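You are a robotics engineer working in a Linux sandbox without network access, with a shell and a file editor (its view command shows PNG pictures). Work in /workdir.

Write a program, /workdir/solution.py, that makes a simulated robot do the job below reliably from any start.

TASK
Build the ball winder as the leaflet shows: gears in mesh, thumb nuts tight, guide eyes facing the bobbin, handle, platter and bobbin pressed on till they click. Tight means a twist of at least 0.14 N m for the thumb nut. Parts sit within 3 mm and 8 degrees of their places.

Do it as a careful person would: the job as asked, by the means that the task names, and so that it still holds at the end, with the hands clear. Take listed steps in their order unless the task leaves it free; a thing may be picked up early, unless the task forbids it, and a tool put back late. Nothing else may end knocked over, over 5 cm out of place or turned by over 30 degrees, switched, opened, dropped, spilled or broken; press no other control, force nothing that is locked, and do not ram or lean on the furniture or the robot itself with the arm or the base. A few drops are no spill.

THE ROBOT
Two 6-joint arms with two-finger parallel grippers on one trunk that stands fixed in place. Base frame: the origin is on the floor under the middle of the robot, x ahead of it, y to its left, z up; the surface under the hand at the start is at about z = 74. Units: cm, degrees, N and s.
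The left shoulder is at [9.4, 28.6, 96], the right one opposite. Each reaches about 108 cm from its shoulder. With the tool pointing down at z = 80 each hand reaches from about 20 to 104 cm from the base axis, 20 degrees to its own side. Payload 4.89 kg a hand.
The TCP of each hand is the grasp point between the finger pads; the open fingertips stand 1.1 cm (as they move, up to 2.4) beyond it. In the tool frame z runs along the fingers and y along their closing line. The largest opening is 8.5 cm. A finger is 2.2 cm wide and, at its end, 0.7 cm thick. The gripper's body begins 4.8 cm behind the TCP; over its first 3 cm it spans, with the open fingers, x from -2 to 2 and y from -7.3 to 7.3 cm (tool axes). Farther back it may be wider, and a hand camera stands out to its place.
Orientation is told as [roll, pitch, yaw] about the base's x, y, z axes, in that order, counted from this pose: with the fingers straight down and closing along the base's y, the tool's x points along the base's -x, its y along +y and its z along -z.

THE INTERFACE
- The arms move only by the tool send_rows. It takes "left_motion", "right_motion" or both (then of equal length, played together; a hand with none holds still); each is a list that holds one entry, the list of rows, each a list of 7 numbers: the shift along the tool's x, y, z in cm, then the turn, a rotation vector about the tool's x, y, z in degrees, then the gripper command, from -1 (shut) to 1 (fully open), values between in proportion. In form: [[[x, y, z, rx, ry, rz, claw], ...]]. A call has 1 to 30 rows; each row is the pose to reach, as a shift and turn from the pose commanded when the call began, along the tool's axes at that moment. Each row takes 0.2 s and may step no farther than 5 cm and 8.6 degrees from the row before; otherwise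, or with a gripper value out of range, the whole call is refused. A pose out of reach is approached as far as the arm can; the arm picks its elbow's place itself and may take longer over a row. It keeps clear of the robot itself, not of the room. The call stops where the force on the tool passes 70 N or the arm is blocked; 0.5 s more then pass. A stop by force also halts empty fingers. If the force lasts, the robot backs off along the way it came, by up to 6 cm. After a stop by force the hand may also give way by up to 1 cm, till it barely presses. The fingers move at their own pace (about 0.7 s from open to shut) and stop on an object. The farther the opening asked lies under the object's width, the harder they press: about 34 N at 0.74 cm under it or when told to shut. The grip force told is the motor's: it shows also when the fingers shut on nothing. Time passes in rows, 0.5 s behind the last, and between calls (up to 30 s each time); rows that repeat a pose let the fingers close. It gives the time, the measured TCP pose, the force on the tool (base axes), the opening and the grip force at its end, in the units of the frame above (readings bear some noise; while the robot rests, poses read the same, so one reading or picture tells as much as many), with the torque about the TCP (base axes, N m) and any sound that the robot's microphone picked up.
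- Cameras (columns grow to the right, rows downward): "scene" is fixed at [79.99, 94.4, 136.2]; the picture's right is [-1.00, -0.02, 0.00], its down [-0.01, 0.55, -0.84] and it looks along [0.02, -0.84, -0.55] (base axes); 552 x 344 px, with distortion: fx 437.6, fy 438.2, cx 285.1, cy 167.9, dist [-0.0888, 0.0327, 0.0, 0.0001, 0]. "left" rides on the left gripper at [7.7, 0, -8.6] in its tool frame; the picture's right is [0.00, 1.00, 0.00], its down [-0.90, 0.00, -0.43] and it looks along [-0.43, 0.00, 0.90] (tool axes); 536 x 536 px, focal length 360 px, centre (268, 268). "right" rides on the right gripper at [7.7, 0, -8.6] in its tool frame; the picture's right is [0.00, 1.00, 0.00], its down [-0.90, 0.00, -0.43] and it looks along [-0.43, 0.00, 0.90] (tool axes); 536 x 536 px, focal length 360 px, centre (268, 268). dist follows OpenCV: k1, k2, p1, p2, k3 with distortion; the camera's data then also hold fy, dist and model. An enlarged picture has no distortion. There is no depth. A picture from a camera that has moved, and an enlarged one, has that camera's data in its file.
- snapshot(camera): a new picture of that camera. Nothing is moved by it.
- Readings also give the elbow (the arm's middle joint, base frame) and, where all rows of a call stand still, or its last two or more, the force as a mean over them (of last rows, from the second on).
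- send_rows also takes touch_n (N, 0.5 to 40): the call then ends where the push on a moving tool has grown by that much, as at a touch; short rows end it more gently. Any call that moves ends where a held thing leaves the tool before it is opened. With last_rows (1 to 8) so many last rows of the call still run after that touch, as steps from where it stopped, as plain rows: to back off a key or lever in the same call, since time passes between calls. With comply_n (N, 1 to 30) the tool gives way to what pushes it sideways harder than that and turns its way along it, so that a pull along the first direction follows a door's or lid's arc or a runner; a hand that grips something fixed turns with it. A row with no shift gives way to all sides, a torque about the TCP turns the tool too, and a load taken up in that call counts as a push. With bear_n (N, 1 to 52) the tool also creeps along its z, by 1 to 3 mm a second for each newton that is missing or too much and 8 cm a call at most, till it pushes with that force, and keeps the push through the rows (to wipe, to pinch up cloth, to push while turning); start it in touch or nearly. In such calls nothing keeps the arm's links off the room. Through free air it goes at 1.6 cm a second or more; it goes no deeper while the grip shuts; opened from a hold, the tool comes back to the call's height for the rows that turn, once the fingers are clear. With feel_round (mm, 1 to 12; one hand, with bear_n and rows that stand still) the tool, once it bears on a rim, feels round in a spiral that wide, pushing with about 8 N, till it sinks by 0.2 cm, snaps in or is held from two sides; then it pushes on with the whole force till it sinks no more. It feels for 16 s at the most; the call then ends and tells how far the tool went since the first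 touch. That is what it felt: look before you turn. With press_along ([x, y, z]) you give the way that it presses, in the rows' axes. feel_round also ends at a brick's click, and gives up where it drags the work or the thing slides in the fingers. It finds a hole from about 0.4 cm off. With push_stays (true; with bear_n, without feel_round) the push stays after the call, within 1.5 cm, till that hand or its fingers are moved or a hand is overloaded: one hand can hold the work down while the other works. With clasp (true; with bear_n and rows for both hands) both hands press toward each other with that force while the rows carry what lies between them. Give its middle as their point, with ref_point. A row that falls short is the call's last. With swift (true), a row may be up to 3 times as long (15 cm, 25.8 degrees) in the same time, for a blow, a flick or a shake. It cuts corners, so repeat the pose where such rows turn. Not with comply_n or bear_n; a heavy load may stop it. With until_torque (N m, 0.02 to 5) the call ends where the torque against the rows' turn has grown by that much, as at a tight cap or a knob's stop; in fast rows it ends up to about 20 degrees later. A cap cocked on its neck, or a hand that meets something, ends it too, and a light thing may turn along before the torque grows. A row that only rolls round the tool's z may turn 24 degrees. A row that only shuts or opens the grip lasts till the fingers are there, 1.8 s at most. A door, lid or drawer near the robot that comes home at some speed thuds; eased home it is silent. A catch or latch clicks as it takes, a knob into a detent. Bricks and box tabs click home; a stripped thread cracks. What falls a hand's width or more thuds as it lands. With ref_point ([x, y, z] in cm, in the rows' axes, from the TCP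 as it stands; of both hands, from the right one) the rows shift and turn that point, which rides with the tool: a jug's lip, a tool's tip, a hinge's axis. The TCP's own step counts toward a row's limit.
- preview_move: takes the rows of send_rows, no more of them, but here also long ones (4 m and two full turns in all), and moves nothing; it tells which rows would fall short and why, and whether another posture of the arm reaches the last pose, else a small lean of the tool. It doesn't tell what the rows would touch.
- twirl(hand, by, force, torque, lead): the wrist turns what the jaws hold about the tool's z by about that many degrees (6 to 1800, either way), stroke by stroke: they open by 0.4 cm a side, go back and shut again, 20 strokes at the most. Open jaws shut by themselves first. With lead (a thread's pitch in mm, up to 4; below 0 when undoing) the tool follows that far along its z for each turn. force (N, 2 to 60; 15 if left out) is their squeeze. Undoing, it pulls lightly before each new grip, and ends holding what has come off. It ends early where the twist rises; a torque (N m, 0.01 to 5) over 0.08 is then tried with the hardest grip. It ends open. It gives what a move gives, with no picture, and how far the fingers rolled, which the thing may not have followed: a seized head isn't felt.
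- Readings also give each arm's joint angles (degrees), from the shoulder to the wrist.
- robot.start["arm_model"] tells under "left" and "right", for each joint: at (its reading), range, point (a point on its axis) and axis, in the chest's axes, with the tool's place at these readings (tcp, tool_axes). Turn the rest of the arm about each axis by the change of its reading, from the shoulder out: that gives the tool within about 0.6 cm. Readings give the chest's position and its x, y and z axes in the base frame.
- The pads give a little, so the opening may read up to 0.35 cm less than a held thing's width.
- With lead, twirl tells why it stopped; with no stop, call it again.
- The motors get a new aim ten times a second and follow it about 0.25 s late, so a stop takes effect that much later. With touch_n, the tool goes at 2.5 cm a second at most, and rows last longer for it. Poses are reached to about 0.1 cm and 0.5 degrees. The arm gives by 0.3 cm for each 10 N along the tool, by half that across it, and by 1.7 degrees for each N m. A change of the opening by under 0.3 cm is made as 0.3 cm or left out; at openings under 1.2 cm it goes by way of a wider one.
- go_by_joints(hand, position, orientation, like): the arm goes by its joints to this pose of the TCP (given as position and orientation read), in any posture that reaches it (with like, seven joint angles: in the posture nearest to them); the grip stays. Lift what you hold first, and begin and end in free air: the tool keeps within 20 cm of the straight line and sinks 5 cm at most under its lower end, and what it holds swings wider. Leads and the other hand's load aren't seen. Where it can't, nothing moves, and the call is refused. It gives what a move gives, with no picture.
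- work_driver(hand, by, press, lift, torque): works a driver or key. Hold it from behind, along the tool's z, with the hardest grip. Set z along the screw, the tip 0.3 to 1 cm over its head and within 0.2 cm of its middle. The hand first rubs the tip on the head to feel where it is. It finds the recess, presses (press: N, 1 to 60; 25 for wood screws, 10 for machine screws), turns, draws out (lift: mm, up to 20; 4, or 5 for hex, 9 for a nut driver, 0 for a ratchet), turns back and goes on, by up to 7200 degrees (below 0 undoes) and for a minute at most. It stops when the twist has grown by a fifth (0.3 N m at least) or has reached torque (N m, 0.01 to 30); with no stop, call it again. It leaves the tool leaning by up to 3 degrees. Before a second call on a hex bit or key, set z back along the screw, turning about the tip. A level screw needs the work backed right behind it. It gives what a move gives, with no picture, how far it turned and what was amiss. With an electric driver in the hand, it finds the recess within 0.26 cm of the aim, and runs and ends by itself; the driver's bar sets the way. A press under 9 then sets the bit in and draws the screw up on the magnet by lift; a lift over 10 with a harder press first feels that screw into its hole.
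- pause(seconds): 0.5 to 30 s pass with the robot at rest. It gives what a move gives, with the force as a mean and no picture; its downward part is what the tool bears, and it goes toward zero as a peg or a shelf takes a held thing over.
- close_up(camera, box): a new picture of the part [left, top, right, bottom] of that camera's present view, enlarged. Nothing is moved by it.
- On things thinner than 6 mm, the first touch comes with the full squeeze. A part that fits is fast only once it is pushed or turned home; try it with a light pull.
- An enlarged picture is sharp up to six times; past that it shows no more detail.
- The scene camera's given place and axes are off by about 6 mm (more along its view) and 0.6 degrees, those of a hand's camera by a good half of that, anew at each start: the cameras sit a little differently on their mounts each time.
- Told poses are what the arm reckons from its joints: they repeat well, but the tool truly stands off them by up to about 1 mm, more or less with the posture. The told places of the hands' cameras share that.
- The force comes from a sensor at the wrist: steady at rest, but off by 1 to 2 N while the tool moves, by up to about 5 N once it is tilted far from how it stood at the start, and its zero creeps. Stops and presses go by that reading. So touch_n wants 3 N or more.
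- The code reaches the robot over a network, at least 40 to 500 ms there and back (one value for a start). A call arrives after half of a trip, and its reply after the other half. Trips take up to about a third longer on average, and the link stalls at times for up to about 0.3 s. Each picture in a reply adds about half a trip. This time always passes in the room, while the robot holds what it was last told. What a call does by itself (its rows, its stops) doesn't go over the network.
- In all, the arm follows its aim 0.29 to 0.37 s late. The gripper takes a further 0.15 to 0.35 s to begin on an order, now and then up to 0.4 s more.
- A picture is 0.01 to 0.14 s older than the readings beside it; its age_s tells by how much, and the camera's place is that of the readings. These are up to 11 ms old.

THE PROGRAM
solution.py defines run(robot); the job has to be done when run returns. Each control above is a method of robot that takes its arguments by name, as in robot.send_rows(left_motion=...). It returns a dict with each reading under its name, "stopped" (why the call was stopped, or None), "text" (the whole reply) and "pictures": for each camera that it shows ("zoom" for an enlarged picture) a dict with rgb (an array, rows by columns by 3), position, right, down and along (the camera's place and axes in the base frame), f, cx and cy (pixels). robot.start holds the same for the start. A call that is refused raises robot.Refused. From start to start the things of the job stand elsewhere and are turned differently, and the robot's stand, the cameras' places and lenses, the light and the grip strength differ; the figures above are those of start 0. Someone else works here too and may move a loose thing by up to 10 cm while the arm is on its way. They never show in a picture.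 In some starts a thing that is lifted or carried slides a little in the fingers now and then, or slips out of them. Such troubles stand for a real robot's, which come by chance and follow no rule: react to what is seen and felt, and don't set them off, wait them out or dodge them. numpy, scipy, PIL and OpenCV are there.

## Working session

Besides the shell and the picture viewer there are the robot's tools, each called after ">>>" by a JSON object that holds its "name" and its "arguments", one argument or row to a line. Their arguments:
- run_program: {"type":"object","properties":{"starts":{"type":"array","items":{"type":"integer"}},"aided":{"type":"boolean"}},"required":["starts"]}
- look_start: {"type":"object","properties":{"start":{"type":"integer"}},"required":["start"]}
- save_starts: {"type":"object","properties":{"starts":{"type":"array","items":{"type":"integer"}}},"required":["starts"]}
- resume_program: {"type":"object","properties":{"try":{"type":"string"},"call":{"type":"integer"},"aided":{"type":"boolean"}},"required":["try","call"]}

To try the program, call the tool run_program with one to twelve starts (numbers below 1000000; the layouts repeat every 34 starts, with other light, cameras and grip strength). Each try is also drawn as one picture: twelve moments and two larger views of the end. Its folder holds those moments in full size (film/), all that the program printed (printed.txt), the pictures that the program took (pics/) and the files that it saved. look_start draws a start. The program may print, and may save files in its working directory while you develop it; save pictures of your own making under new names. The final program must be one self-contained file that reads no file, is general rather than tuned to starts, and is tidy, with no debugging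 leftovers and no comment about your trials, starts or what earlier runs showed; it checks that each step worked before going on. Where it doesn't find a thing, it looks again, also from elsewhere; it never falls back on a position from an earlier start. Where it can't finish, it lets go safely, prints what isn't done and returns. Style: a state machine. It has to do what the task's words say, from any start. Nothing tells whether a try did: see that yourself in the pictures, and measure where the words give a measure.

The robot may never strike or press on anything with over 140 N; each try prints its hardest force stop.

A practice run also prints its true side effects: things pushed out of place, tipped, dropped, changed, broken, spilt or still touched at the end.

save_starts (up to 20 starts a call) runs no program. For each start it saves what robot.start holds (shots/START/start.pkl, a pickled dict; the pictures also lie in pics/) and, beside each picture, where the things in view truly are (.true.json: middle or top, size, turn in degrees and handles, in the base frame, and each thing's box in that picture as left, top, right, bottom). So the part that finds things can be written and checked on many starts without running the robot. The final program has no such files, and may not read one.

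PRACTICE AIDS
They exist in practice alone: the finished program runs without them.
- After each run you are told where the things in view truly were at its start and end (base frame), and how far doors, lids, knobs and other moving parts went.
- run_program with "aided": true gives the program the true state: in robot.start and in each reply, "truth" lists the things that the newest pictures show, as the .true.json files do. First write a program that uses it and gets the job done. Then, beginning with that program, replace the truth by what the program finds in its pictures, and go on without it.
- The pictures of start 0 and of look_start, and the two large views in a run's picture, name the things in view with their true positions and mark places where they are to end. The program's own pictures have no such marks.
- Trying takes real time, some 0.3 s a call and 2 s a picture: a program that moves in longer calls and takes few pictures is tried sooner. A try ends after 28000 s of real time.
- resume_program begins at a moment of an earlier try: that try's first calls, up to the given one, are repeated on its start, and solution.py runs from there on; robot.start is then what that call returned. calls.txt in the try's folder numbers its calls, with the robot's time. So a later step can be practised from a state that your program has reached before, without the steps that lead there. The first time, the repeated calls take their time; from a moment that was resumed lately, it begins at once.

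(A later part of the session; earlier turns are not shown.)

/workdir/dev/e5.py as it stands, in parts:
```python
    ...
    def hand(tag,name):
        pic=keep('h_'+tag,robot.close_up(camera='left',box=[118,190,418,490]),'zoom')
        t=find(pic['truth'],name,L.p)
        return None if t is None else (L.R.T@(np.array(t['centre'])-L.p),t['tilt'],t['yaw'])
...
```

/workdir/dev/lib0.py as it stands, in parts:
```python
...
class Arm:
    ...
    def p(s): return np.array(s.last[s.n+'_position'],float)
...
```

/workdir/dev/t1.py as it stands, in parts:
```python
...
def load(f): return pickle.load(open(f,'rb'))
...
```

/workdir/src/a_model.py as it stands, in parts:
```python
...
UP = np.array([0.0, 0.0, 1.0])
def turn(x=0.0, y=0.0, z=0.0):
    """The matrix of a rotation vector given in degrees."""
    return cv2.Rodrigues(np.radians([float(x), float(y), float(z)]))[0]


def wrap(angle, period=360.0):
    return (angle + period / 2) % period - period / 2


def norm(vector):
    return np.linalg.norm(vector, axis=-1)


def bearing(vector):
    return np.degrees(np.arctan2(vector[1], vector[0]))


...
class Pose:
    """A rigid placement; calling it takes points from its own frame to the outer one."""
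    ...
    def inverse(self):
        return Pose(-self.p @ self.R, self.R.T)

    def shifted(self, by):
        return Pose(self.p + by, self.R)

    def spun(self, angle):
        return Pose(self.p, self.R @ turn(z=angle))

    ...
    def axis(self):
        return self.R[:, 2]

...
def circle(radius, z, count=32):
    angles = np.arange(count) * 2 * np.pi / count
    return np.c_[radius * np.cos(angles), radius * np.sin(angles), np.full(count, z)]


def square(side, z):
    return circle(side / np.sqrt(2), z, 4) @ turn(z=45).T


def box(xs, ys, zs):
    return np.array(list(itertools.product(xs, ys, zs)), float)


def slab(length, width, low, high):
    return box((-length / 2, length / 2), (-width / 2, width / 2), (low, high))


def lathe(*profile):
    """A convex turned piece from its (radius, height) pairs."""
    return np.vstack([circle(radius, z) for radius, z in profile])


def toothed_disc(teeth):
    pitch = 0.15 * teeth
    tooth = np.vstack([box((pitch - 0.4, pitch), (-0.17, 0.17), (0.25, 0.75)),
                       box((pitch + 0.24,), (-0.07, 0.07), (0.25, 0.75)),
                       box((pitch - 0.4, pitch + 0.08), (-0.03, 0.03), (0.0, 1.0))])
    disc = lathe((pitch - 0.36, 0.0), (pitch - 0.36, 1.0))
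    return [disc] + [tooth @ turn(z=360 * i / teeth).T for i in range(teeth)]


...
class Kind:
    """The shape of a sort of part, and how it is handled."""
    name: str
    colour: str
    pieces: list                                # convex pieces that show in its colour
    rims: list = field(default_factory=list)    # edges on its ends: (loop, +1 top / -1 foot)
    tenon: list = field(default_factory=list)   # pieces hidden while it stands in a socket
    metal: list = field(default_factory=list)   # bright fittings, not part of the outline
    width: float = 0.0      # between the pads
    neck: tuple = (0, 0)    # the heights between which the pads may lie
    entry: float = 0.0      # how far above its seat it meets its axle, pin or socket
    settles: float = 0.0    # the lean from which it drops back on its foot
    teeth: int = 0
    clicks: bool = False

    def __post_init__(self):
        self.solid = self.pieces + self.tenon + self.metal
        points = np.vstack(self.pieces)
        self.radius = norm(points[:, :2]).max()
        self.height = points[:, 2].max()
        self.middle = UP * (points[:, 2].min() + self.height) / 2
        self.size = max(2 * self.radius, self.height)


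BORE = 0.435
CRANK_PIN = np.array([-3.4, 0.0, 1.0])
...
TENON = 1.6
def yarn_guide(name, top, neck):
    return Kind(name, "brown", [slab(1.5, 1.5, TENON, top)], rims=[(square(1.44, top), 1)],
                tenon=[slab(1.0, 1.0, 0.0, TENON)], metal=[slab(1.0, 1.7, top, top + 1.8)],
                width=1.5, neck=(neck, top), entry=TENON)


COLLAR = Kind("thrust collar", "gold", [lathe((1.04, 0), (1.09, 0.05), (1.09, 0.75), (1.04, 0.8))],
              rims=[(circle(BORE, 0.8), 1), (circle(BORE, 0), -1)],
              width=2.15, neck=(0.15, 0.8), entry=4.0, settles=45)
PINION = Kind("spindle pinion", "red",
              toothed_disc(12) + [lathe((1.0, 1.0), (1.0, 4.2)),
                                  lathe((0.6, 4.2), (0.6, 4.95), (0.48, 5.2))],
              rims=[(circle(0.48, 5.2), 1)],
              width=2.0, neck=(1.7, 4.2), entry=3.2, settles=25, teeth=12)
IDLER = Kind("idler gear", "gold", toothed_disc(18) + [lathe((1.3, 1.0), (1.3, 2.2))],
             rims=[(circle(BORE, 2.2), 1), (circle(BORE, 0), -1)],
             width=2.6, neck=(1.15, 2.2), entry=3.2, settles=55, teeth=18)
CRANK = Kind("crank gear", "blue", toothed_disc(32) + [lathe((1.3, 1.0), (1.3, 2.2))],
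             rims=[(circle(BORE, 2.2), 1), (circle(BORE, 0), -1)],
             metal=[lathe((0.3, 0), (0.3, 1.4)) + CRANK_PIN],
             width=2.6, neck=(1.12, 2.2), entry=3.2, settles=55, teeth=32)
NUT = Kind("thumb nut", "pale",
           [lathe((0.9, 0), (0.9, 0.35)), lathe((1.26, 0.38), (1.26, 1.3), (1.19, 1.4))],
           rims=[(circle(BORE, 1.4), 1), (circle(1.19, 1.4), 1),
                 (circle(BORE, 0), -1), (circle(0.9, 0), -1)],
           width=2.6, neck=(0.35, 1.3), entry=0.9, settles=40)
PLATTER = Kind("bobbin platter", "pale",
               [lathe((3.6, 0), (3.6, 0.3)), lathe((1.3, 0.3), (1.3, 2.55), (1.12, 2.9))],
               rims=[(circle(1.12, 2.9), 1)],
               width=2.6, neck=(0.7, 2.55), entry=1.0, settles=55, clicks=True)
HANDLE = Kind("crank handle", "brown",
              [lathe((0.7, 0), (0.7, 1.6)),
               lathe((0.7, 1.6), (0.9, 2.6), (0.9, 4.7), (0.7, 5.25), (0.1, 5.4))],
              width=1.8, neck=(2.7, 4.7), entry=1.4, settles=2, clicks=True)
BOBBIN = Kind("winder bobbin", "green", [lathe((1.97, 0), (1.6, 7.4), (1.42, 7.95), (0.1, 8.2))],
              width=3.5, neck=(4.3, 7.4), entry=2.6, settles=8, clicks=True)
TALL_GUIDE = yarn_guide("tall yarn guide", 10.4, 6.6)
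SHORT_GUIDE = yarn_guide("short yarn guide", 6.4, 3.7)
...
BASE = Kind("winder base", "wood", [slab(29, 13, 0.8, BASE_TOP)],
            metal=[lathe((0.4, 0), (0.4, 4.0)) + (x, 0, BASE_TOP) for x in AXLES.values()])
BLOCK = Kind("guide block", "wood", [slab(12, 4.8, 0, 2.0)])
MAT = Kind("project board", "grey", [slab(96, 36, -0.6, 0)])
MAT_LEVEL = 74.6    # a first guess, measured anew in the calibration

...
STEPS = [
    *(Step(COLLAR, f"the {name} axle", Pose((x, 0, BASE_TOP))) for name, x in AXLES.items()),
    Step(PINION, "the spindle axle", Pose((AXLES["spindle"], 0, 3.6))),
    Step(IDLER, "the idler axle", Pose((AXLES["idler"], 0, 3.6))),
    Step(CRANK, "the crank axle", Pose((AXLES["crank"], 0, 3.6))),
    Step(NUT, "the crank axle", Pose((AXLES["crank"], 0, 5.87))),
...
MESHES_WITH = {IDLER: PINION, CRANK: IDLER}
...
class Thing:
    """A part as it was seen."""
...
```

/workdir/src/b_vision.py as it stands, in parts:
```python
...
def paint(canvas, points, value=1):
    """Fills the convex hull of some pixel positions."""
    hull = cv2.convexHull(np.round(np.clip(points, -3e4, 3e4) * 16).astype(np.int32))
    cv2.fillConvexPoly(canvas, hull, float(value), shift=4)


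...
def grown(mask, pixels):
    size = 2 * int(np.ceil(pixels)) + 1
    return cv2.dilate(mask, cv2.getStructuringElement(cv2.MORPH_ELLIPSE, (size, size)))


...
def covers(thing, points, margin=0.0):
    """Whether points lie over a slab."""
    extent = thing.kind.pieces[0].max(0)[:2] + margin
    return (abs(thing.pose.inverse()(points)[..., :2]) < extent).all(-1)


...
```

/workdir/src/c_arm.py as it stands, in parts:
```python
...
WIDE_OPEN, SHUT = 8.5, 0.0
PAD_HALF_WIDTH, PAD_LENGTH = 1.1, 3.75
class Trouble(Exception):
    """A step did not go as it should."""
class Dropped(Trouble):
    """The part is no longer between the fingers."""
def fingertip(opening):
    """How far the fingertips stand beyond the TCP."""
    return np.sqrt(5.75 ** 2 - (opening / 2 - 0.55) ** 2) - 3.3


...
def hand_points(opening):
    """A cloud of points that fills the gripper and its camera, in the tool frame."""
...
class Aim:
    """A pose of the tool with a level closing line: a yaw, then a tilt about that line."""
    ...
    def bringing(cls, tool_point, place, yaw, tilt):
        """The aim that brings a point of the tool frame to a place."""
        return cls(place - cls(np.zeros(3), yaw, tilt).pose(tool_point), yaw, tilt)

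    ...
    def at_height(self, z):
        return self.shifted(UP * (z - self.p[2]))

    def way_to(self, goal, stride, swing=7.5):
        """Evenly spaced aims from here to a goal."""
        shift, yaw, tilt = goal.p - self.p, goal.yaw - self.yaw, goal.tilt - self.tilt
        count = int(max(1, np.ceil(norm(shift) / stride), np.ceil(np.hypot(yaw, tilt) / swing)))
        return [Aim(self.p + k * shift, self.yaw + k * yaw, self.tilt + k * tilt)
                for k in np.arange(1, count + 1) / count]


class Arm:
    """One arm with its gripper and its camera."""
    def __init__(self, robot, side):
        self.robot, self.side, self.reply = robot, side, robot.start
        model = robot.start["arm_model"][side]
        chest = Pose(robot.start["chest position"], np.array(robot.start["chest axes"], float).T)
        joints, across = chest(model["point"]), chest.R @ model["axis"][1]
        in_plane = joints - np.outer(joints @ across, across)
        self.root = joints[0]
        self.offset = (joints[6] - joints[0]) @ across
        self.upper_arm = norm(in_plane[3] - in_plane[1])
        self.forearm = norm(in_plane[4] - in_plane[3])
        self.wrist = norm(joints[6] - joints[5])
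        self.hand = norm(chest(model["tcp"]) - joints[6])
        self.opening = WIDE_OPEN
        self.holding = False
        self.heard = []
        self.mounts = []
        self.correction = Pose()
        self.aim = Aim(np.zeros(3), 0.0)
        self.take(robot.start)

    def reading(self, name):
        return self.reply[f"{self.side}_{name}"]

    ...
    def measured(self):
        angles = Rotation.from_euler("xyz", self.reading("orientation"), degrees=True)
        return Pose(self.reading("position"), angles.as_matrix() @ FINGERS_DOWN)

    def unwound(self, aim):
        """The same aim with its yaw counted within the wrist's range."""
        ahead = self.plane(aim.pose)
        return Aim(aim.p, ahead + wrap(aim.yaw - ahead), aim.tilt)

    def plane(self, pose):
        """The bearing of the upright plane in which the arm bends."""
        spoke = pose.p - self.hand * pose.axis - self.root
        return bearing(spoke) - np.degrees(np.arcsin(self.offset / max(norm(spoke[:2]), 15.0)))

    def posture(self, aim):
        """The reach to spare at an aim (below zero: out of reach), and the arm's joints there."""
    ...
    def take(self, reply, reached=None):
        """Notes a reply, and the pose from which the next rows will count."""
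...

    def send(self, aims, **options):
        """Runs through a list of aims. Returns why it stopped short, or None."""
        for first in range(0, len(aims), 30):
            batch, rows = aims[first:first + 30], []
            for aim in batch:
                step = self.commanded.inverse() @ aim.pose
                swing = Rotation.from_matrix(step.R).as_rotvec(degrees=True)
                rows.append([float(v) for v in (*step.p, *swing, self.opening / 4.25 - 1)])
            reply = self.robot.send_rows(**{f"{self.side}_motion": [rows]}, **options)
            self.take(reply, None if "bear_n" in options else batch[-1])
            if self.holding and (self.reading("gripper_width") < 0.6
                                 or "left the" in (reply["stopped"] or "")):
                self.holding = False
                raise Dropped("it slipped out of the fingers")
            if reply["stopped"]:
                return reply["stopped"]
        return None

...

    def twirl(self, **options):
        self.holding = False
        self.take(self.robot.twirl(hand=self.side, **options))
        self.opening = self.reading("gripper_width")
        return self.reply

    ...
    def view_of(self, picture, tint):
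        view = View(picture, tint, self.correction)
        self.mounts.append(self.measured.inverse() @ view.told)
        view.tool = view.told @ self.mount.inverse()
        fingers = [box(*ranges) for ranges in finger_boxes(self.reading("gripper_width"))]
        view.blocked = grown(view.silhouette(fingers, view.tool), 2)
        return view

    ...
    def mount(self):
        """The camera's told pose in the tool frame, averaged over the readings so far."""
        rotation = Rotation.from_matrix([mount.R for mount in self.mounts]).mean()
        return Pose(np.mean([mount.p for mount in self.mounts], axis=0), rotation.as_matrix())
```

View /tmp/a.png

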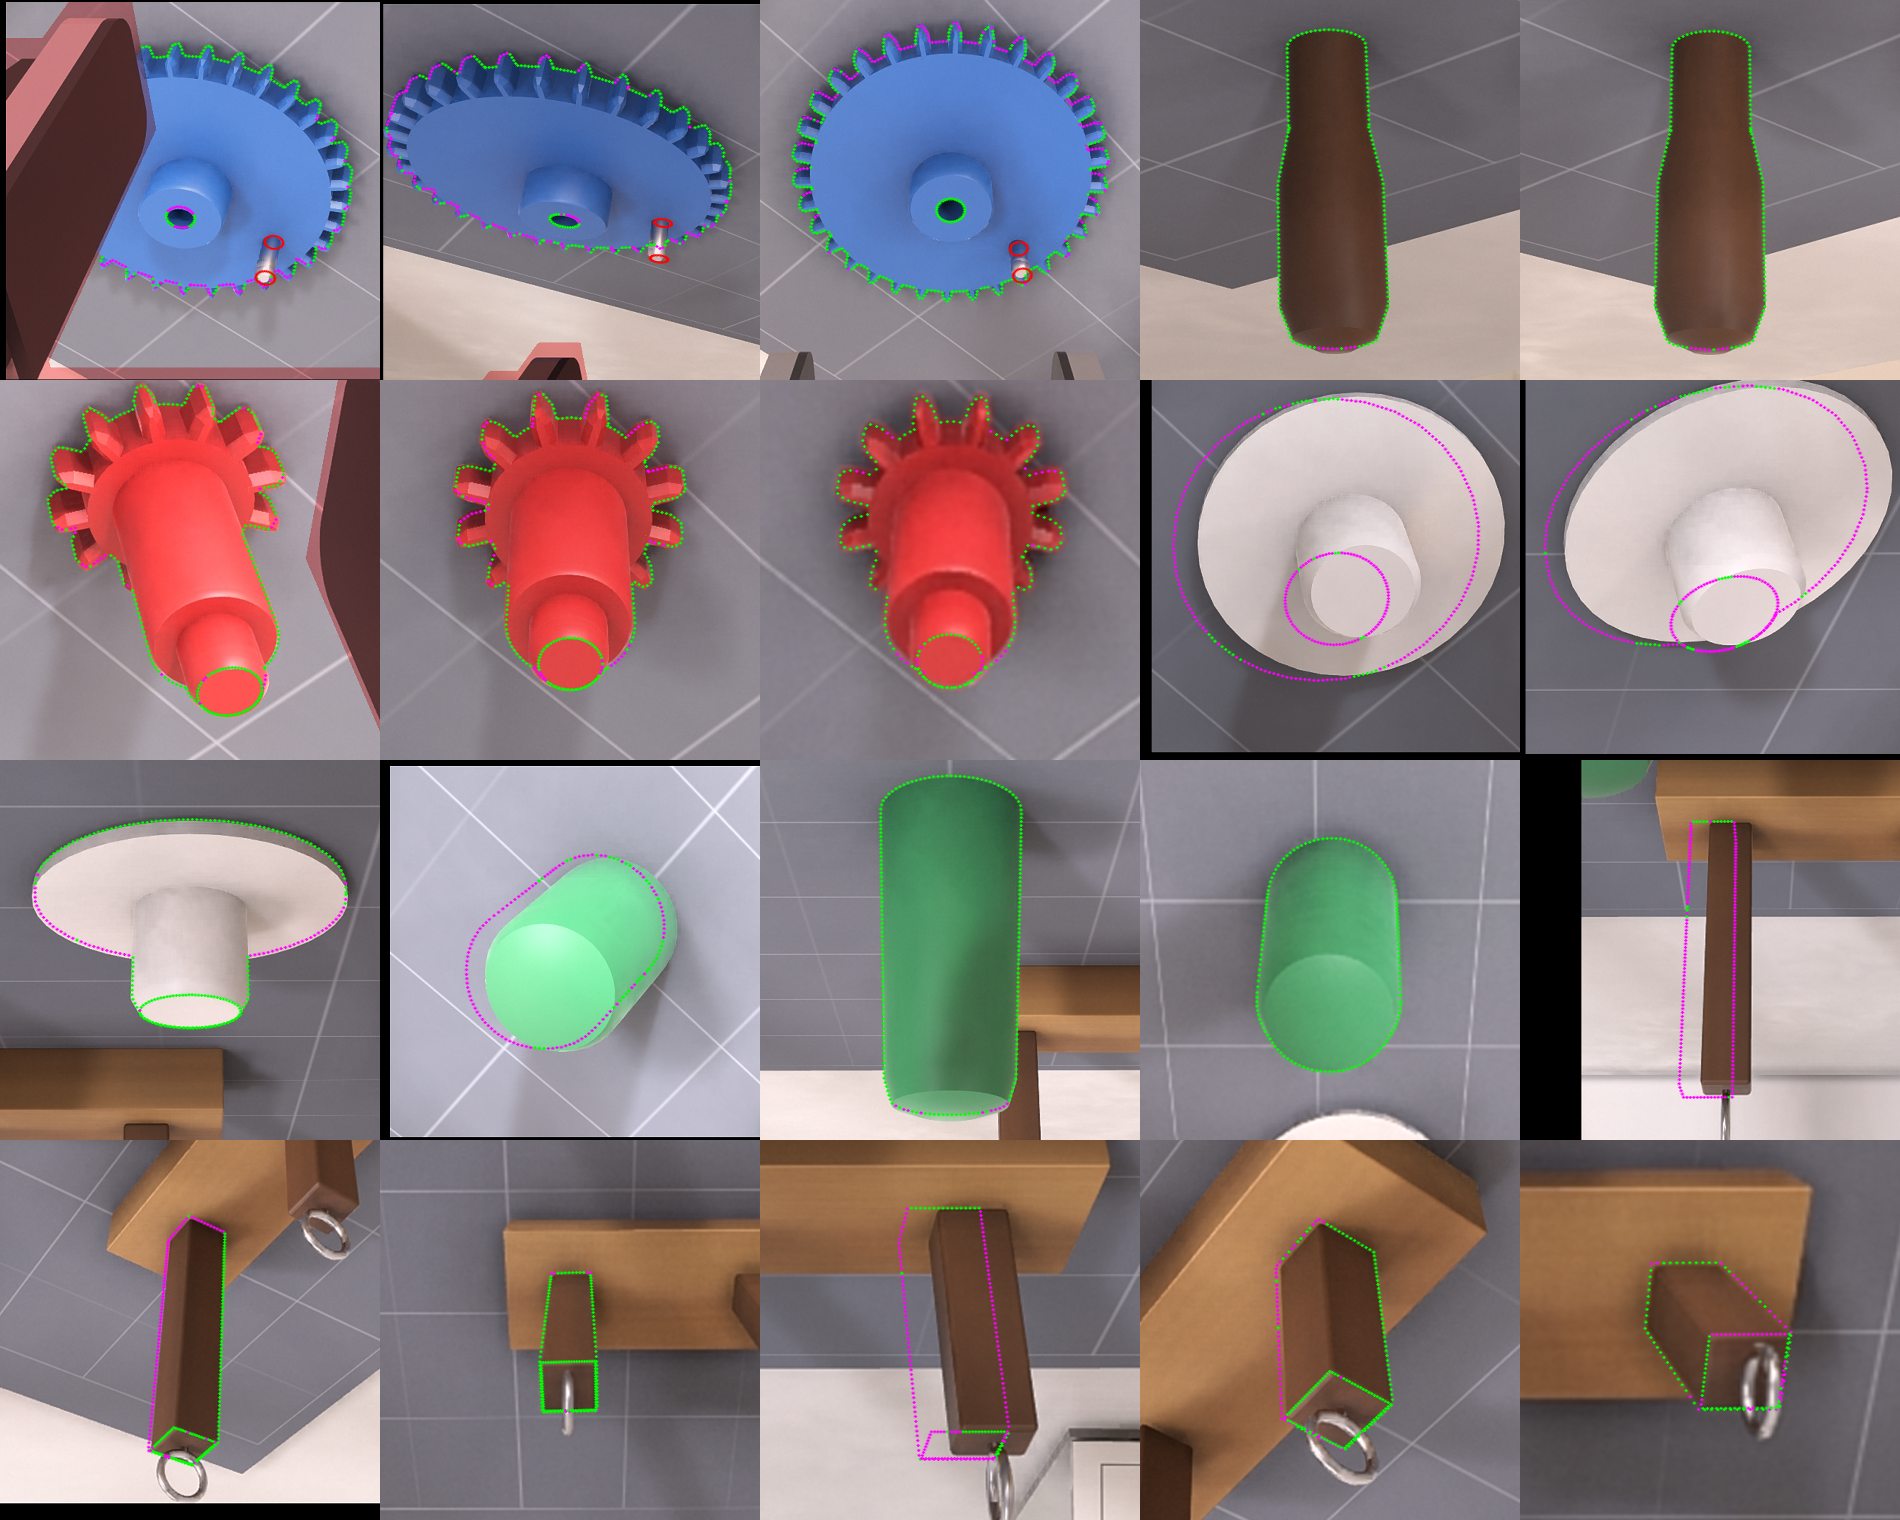

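```bash
cd /workdir && python3 - <<'EOF'
import re
s=open('src/a_model.py').read()
def rep(a,b):
    global s
    assert s.count(a)==1,(a,s.count(a)); s=s.replace(a,b)
rep('''    tooth = np.vstack([box((pitch - 0.4, pitch), (-0.17, 0.17), (0.25, 0.75)),
                       box((pitch + 0.24,), (-0.07, 0.07), (0.25, 0.75)),
                       box((pitch - 0.4, pitch + 0.08), (-0.03, 0.03), (0.0, 1.0))])
    disc = lathe((pitch - 0.36, 0.0), (pitch - 0.36, 1.0))''','''    tooth = np.vstack([box((pitch - 0.4, pitch), (-0.2, 0.2), (0.25, 0.75)),
                       box((pitch + 0.26,), (-0.09, 0.09), (0.25, 0.75)),
                       box((pitch - 0.4, pitch + 0.13), (-0.04, 0.04), (0.0, 1.0))])
    disc = lathe((pitch - 0.34, 0.0), (pitch - 0.33, 1.0))''')
rep('BORE = 0.435','BORE = 0.455')
rep('lathe((1.0, 1.0), (1.0, 4.2)),','lathe((1.0, 1.0), (1.0, 4.15), (0.95, 4.2)),')
rep('lathe((3.6, 0), (3.6, 0.3)), lathe((1.3, 0.3),','lathe((3.59, 0), (3.59, 0.4)), lathe((1.3, 0.4),')
rep('rims=[(circle(1.12, 2.9), 1)],','rims=[(circle(1.12, 2.9), 1), (circle(3.59, 0.4), 1)],')
rep('(0.7, 5.25), (0.1, 5.4)','(0.7, 5.25), (0.3, 5.4)')
rep('(1.42, 7.95), (0.1, 8.2)','(1.42, 7.95), (0.6, 8.2)')
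rep('''[slab(1.5, 1.5, TENON, top)], rims=[(square(1.44, top), 1)],''','''[slab(1.45, 1.45, TENON, top)], rims=[(square(1.42, top), 1)],''')
rep('''width=1.5, neck=(neck, top), entry=TENON)''','''width=1.5, neck=(neck, top), entry=TENON, period=180)''')
rep('''    teeth: int = 0
''','''    period: float = 0.0     # the spin after which it sits the same again (0: any spin will do)
    teeth: int = 0
''')
rep('settles=25, teeth=12','settles=25, period=30, teeth=12')
rep('settles=55, teeth=18','settles=55, period=20, teeth=18')
rep('settles=55, teeth=32','settles=55, period=360, teeth=32')
rep('''MAT_LEVEL = 74.6 ''','''LEAFLET = Kind("leaflet", "pale", [box((-25, 25), (18.5, 45), (0, 27))])    # room kept for it
MAT_LEVEL = 74.6 ''')
open('src/a_model.py','w').write(s)

s=open('src/c_arm.py').read()
a=s.index('    def send(self, aims');b=s.index('    def twirl(')
s=s[:a]+'''    def play(self, steps, reached, **options):
        """Sends rows of shifts and turns. Returns why they stopped short, or None."""
        rows = [[float(value) for value in (*step, self.opening / 4.25 - 1)] for step in steps]
        self.take(self.robot.send_rows(**{f"{self.side}_motion": [rows]}, **options), reached)
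        if self.held and self.reading("gripper_width") < 0.6:
            raise Dropped("it slipped out of the fingers")
        return self.reply["stopped"]

    def send(self, aims, **options):
        """Runs through a list of aims. Returns why it stopped short, or None."""
        for first in range(0, len(aims), 30):
            batch = aims[first:first + 30]
            steps = [self.commanded.inverse() @ aim.pose for aim in batch]
            steps = [(*step.p, *Rotation.from_matrix(step.R).as_rotvec(degrees=True))
                     for step in steps]
            if self.play(steps, None if "bear_n" in options else batch[-1], **options):
                break
        return self.reply["stopped"]

    def move(self, goal, stride=3.5):
        """Goes straight to a goal through free air."""
        stopped = self.send(self.aim.way_to(goal, stride) + [goal])
        if stopped or norm(self.measured.p - goal.p) > 0.8:
            raise Trouble(f"the arm fell short of its goal ({stopped})")

    def feel_to(self, goal, force, stride=0.25):
        """Goes slowly toward a goal. Returns whether it touched something on the way."""
        return self.send(self.aim.way_to(goal, stride) + [goal], touch_n=force) is not None

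    def pressing(self, force):
        """The options of a call that pushes straight down with a force."""
        return {"bear_n": force, "press_along": [float(v) for v in -UP @ self.commanded.R]}

    def press(self, force, seconds, **options):
        self.play(np.zeros((round(seconds * 5), 6)), None, **self.pressing(force), **options)

    def grip(self, opening):
        self.opening = min(opening, WIDE_OPEN)
        self.play(np.zeros((2, 6)), self.aim)
        return self.reading("gripper_width")

'''+s[b:]
rep('''        self.holding = False
        self.heard''','''        self.held = None    # the part between the fingers, in the tool frame
        self.heard''')
rep('''        self.holding = False
        self.take(self.robot.twirl''','''        self.take(self.robot.twirl''')
open('src/c_arm.py','w').write(s)
EOF
cat > src/d_plan.py <<'EOF'

# --------------------------------------------------------------------------------------------
# Planning
# --------------------------------------------------------------------------------------------

JOINT_BULK = np.vstack([circle(6.0, 0.0, 12), circle(4.2, -4.2, 8), [(0.0, 0.0, -6.0)]])
LYING_HEIGHT = 4.2      # no part that has fallen over is higher
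OPEN_BY, RELEASE_BY = 2.0, 1.0


class Bench:
    """What is known of the things on the table."""

    def __init__(self, base):
        self.base, self.mat, self.block = base, None, None
        self.site = base.pose if base.pose.R[:, 1] @ base.pose.p > 0 else base.pose.spun(180)
        self.loose = []
        self.built = {}     # each finished step's part, as a pose in the frame of the base

    @property
    def level(self):
        return self.site.p[2]

    @property
    def facing(self):
        """The bearing across the base, toward the leaflet."""
        return self.site.heading + 90

    @property
    def fitted(self):
        return [Thing(step.kind, self.base.pose @ pose, True) for step, pose in self.built.items()]

    @property
    def things(self):
        boards = [board for board in (self.base, self.mat, self.block) if board]
        return boards + self.fitted + self.loose

    def missing(self, kind):
        """How many parts of a kind are neither fitted nor known to lie about."""
        return (sum(step.kind is kind for step in STEPS)
                - sum(thing.kind is kind for thing in self.things))

    def seat(self, step):
        """Where a step's part belongs; a gear is spun so that it meshes with its neighbour."""
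        poses = {done.kind: pose for done, pose in self.built.items()}
        seat = poses[CRANK] @ step.seat if step.kind is HANDLE else step.seat
        if step.kind in MESHES_WITH:
            mate = MESHES_WITH[step.kind]
            seat = seat.spun(wrap(180 - mate.teeth * poses[mate].heading) / step.kind.teeth)
        return self.base.pose @ seat

    def relief(self, margin, floor=-0.6, without=None):
        things = [thing for thing in self.things if thing is not without]
        return Relief(things + [Thing(LEAFLET, self.site)], self.level + floor, margin)


class Relief:
    """The height of whatever stands on the table, cell by cell, widened by a margin."""
    CORNER, CELL, SIZE = np.array([0.0, -95.0]), 0.2, np.array([800, 950])

    def __init__(self, things, floor, margin):
        heights = np.zeros(self.SIZE[::-1], np.float32)
        solids = [thing.pose(piece) for thing in things for piece in thing.kind.solid]
        for solid in sorted(solids, key=lambda points: points[:, 2].max()):
            paint(heights, self.cells(solid), solid[:, 2].max())
        self.heights = np.maximum(grown(heights, margin / self.CELL), floor)

    def cells(self, points):
        return (points[:, :2] - self.CORNER) / self.CELL

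    def gap(self, points):
        """How far some points could sink before one of them touches."""
        columns, rows = np.clip(np.round(self.cells(points)), 0, self.SIZE - 1).astype(int).T
        return (points[:, 2] - self.heights[rows, columns]).min()


def slant(held):
    """The tool's tilt at which the part in its fingers is upright."""
    return np.degrees(np.arctan2(held.pose.axis[0], -held.pose.axis[2]))


def placing(held, target, yaw, lean=0.0):
    """The aim, near a yaw, that brings the part in the fingers to a pose."""
    tilt = wrap(slant(held) + lean)
    if held.kind.period and not lean:
        heading = (Aim(target.p, yaw, tilt).pose @ held.pose).heading
        yaw += wrap(target.heading - heading, held.kind.period)
    return Aim.bringing(held.pose.p, target.p, yaw, tilt)


def picking(thing, yaw, tilt):
    """The aim at which the pads lie as low on a part's neck as they may."""
    low, high = thing.kind.neck
    angle = np.radians(slant(thing.at(Aim(thing.pose.p, yaw, tilt).pose.inverse() @ thing.pose)))
    along, across = np.cos(angle), np.sin(angle)
    aside = np.clip(-2 * across, -0.5, 0.5) if high - low < 1.2 and along > 0.4 else 0.0
    hold = low + 0.5 * along + (PAD_HALF_WIDTH - abs(aside)) * abs(across)
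    hold = hold if along > 0.4 else (low + high) / 2
    pad = (aside, 0.0, fingertip(thing.kind.width) - 0.5)
    return Aim.bringing(pad, thing.pose(UP * hold), yaw, tilt)


class Planner:
    """Chooses poses that the arm reaches and at which it touches nothing, and ways between."""

    def __init__(self, arm, bench):
        self.arm, self.bench = arm, bench

    def gap(self, relief, aim, cloud):
        joints = self.arm.posture(aim)[1]
        return relief.gap(np.vstack([aim.pose(cloud), *(joints[:, None] + JOINT_BULK)]))

    def reaches(self, aim, spare=0.3):
        return self.arm.posture(aim)[0] > spare

    def cloud(self):
        """The points of the hand and of what it holds, in the tool frame."""
        held = self.arm.held
        if not held:
            return hand_points(self.arm.opening)
        core = np.outer(np.linspace(0, held.kind.height, 8), UP)
        return np.vstack([hand_points(held.kind.width), *map(held.pose, held.kind.solid + [core])])

    def route(self, goal):
        """The corners of a way up, across everything and down to a goal."""
        start, cloud, relief = self.arm.aim, self.cloud(), self.bench.relief(1.5, LYING_HEIGHT)
        spoke = ((start.p + goal.p) / 2 - self.arm.root) * (1, 1, 0)
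        pivots = [start.p, goal.p] + [goal.p * UP + self.arm.root * (1, 1, 0)
                                      + radius * spoke / norm(spoke) for radius in (68, 52)]
        detours = [[Aim(p, start.yaw, start.tilt), Aim(p, goal.yaw, goal.tilt)] for p in pivots]

        def along(corners):
            legs = (a.way_to(b, 1.5) for a, b in itertools.pairwise(corners))
            return [corners[0], *itertools.chain(*legs)]

        for detour in [[]] + detours:
            corners = [start, *detour, goal]
            safe = 0.8 + max(aim.p[2] - self.gap(relief, aim, cloud) for aim in along(corners))
            corners = [start, *(aim.at_height(max(aim.p[2], safe)) for aim in corners), goal]
            if all(self.reaches(aim, 0.0) for aim in along(corners)[2:]):
                return corners[1:]
        raise Trouble("the arm has no free way there")

    def viewpoint(self, place, distance, yaw, tilt):
        """The aim nearest to a yaw and a tilt from which the camera sees a place."""
        sight = self.arm.mount.p + distance * (turn(y=-17.5) @ UP)
        cloud, relief = self.cloud(), self.bench.relief(1.5, LYING_HEIGHT)
        changes = itertools.product(range(-180, 180, 15), range(-50, 31, 10), (0, 4, 8, 14))
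        for swing, nod, rise in sorted(changes, key=lambda c: np.abs(c) @ (0.5, 1.0, 3.0)):
            aim = Aim.bringing(sight, place, yaw + swing, np.clip(tilt + nod, -40, 50))
            aim = self.arm.unwound(aim.shifted(rise * UP))
            if self.reaches(aim, 1.0) and self.gap(relief, aim, cloud) > 0.8:
                return aim
        raise Trouble("the camera cannot be brought there")

    def strain(self, aim, cloud, tight, wide):
        """What speaks against an aim: little reach to spare, or little room round the hand."""
        spare = self.arm.posture(aim)[0]
        if spare < 0.3 or self.gap(tight, aim, cloud) < 0.0:
            return np.inf
        return 8 * max(0.0, 2.5 - spare) + 8 * (self.gap(wide, aim, cloud) < 0.0)

    def picks(self, thing):
        """The ways to take a part, as (cost, aim), the best first."""
        kind, pose = thing.kind, thing.pose
        if 6 < pose.lean < 174:
            yaws = bearing(pose.axis) + np.array([0, 180])
        elif kind.tenon:
            yaws = pose.heading + np.arange(0, 360, 90)
        else:
            yaws = self.bench.facing + np.arange(0, 360, 10)
        whole = self.bench.relief(0.2)
        tight, wide = (self.bench.relief(margin, without=thing) for margin in (0.2, 1.0))
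        shut, spread = hand_points(kind.width), hand_points(kind.width + OPEN_BY)
        options = []
        for yaw, tilt in itertools.product(yaws, range(-55, 66, 5)):
            aim = self.arm.unwound(picking(thing, yaw, tilt))
            if self.reaches(aim):
                lift = max(0, 0.1 - min(self.gap(tight, aim, shut), self.gap(whole, aim, spread)))
                aim = aim.shifted(lift * UP)
                cost = self.strain(aim, spread, tight, wide) + abs(tilt) + 40 * lift
                if lift < (0.25 if pose.lean < 45 else 0.55) and cost < np.inf:
                    options.append((cost + 0.03 * abs(aim.yaw - self.arm.plane(aim.pose)), aim))
        return sorted(options, key=lambda option: option[0])

    def spots(self, kind, near, without):
        """A few free places on the mat, well within reach and near a point."""
        bench, room = self.bench, kind.size / 2 + 2.5
        relief = bench.relief(1.0, without=without)
        patch = np.vstack([circle(radius, 0.2) for radius in np.linspace(0, room, 5)])
        places = bench.site(box(range(-36, 37, 2), range(-16, 13, 2), [0]))
        free = [place for place in places
                if covers(bench.mat, place, -room) and relief.gap(place + patch) > 0
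                and self.reaches(self.arm.unwound(Aim(place, bench.facing)), 6.0)]
        return sorted(free, key=lambda place: norm(place - near))[:24:8]

    def seatings(self, held, seat):
        """The aims that would put the held part on its seat, as (cost, aim)."""
        steep = abs(slant(held))
        if steep < (8 if held.kind is NUT else 62):
            for yaw in self.bench.facing + np.arange(0, 360, 15):
                yield steep, placing(held, seat, yaw)

    def settings(self, held, spots):
        """The aims that would set the held part down for a better grip, as (cost, aim)."""
        kind, corners = held.kind, np.vstack(held.kind.solid)
        leans = {share * kind.settles: 200 + 30 * abs(share) for share in (0, -0.5, 0.5, -1, 1)}
        for lean, cost in (leans | {-90: 500, 90: 500}).items():
            tilt = wrap(slant(held) + lean)
            for spot, yaw in itertools.product(spots if abs(tilt) < 66 else [], range(0, 360, 30)):
                rest = Pose(rotation=turn(z=self.bench.facing + yaw) @ turn(y=lean))
                shift = spot - rest(kind.middle) * (1, 1, 0) - UP * rest(corners)[:, 2].min()
                away = rest.axis[:2] @ (spot - self.arm.root)[:2] / norm(spot - self.arm.root)
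                target = Pose(shift, self.bench.base.pose.R)
                yield cost + 20 * away + abs(tilt) / 2, placing(held, target,
                                                               self.bench.facing + yaw, lean)

    def best(self, options, kind, near_yaw, reliefs=None):
        """The best of some ways to put a part down, as (cost, aim); the aim may be None."""
        tight, wide = reliefs or (self.bench.relief(0.2), self.bench.relief(1.0))
        cloud = hand_points(kind.width + RELEASE_BY) - (0, 0, 0.15)
        best = np.inf, None
        for cost, aim in options:
            aim = self.arm.unwound(aim)
            cost += 0.04 * abs(aim.yaw - near_yaw)
            if cost < best[0]:
                best = min(best, (cost + self.strain(aim, cloud, tight, wide), aim),
                           key=lambda option: option[0])
        return best

    def pick_for(self, thing, seat):
        """The grip that takes a part to its seat or, failing that, to a better place."""
        reliefs = [self.bench.relief(margin, without=thing) for margin in (0.2, 1.0)]
        spots = self.spots(thing.kind, thing.middle, thing)
        least, choice = np.inf, None
        for cost, aim in self.picks(thing)[:120]:
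            if cost < least:
                held = thing.at(aim.pose.inverse() @ thing.pose)
                options = itertools.chain(self.seatings(held, seat),
                                          self.settings(held, spots) if least > 200 else [])
                cost += self.best(options, thing.kind, aim.yaw, reliefs)[0]
                if cost < least:
                    least, choice = cost, aim
        if choice is None:
            raise Trouble("it lies where the fingers cannot take it")
        return choice

EOF
cat > dev/t3.py <<'EOF'
import pickle,time,sys,json,glob
exec(''.join(open(f'/workdir/src/{f}.py').read() for f in('a_model','b_vision','c_arm','d_plan')))
np.set_printoptions(precision=2,suppress=True,linewidth=170)
KN={k.name:k for k in(COLLAR,PINION,IDLER,CRANK,NUT,PLATTER,HANDLE,BOBBIN,TALL_GUIDE,SHORT_GUIDE,BASE,BLOCK)}
class R: pass
def setup(s):
    r=R();r.start=pickle.load(open(f'/workdir/shots/{s}/start.pkl','rb'))
    T=json.load(open(glob.glob(f'/workdir/shots/{s}/pics/*scene*.true.json')[0]))['things']
    t=[x for x in T if x['name']=='winder base'][0]
    b=Thing(BASE,Pose((*t['centre'][:2],74.6),turn(z=t['yaw'])));B=Bench(b)
    at=lambda k,u,v,z=0:Thing(k,b.pose@Pose((u,v,z)),bool(z))
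    B.mat=at(MAT,0,-3);B.block=at(BLOCK,29,3)
    B.loose=[at(COLLAR,-13,-14),at(COLLAR,-7,-14),at(COLLAR,-1,-14),at(PINION,-34,-9),at(IDLER,-24,-10),at(CRANK,-26,4),at(NUT,6,-14),at(NUT,12.5,-14),at(PLATTER,24,-11.5),at(HANDLE,-38,3),at(BOBBIN,35,-11),at(TALL_GUIDE,32.5,3,.4),at(SHORT_GUIDE,25.5,3,.4)]
    A=Arm(r,'left');A.view_of(r.start['pictures']['left'],(1,1,1));return r,A,B,Planner(A,B)
fa=lambda a:'None' if a is None else f'{a.p} y{a.yaw:.0f} t{a.tilt:.0f} s{A.posture(a)[0]:.1f}'
if __name__=='__main__':
  for s in map(int,sys.argv[1:]):
    r,A,B,P=setup(s);print(s,B.base.pose.p)
    for st in STEPS:
        t0=time.time();th=B.loose[0];seat=B.seat(st);pk=P.pick_for(th,seat);t1=time.time()
        A.opening=st.kind.width+2;A.held=None;r1=P.route(pk.shifted(6*UP));A.aim=pk
        A.held=th.at(pk.pose.inverse()@th.pose);B.loose.remove(th)
        c,pl=P.best(P.seatings(A.held,seat),st.kind,pk.yaw)
        r2=P.route(pl.shifted(UP*(st.kind.entry+1)));A.aim=pl;B.built[st]=B.base.pose.inverse()@seat;A.held=None
        vp=P.viewpoint(B.base.pose(4*UP),27,B.facing,-20);P.route(vp);A.aim=vp
        print(f'{st.kind.name:17}',fa(pk),'->',fa(pl),len(r1),len(r2),'lift %.1f'%(r2[0].p[2]-pk.p[2]),'wrist %.1f'%(A.posture(pk)[1][:,2].min()-74.6),'| vp',fa(vp),round(t1-t0,1),round(time.time()-t1,1))
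EOF
python3 dev/t3.py 0 5
```

```text
0 [84.2 11.9 74.6]
thrust collar     [83.49 30.99 77.18] y5 t0 s18.6 -> [89.73 17.43 79.98] y0 t0 s9.6 3 3 lift 7.6 wrist 16.8 | vp [79.77 16.3  94.53] y-45 t-20 s22.2 0.8 0.1
thrust collar     [79.25 26.75 77.18] y15 t0 s22.1 -> [84.38 12.08 79.98] y15 t0 s13.0 3 3 lift 7.6 wrist 16.8 | vp [79.77 16.3  94.53] y-45 t-20 s22.2 0.8 0.1
thrust collar     [75.01 22.51 77.18] y-5 t0 s25.2 -> [81.16  8.86 79.98] y0 t0 s14.8 3 3 lift 7.6 wrist 16.8 | vp [79.77 16.3  94.53] y-45 t-20 s22.2 0.8 0.1
spindle pinion    [101.71  42.29  78.82] y5 t-5 s2.2 -> [80.99  8.84 82.42] y5 t-5 s16.0 3 3 lift 7.6 wrist 17.1 | vp [79.77 16.3  94.53] y-45 t-20 s22.2 1.7 0.1
idler gear        [94.1  35.94 78.15] y5 t0 s8.5 -> [84.38 12.08 81.75] y15 t0 s13.0 3 3 lift 9.6 wrist 17.8 | vp [79.77 16.3  94.53] y-45 t-20 s22.2 0.7 0.1
crank gear        [105.06  27.49  78.36] y-5 t-25 s0.7 -> [89.38 17.46 81.96] y-5 t-25 s14.2 3 3 lift 7.6 wrist 10.7 | vp [79.77 16.3  94.53] y-45 t-20 s22.2 0.3 0.1
thumb nut         [70.06 17.56 77.35] y-15 t0 s28.4 -> [89.73 17.43 83.22] y-15 t0 s9.6 3 3 lift 7.6 wrist 17.0 | vp [79.77 16.3  94.53] y-45 t-20 s22.2 0.8 0.1
thumb nut         [65.46 12.96 77.35] y-5 t0 s30.8 -> [84.38 12.08 83.22] y-0 t0 s13.0 3 3 lift 9.3 wrist 17.0 | vp [79.77 16.3  94.53] y-45 t-20 s22.2 0.8 0.1
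bobbin platter    [59.1   3.06 77.7 ] y-25 t0 s31.2 -> [81.16  8.86 85.5 ] y-30 t0 s14.7 3 3 lift 9.6 wrist 17.3 | vp [79.77 16.3  94.53] y-45 t-20 s22.2 0.8 0.1Traceback (most recent call last):
  File "/workdir/dev/t3.py", line 20, in <module>
    t0=time.time();th=B.loose[0];seat=B.seat(st);pk=P.pick_for(th,seat);t1=time.time()
                                                    ~~~~~~~~~~^^^^^^^^^
  File "<string>", line 1167, in pick_for
Trouble: it lies where the fingers cannot take it
```

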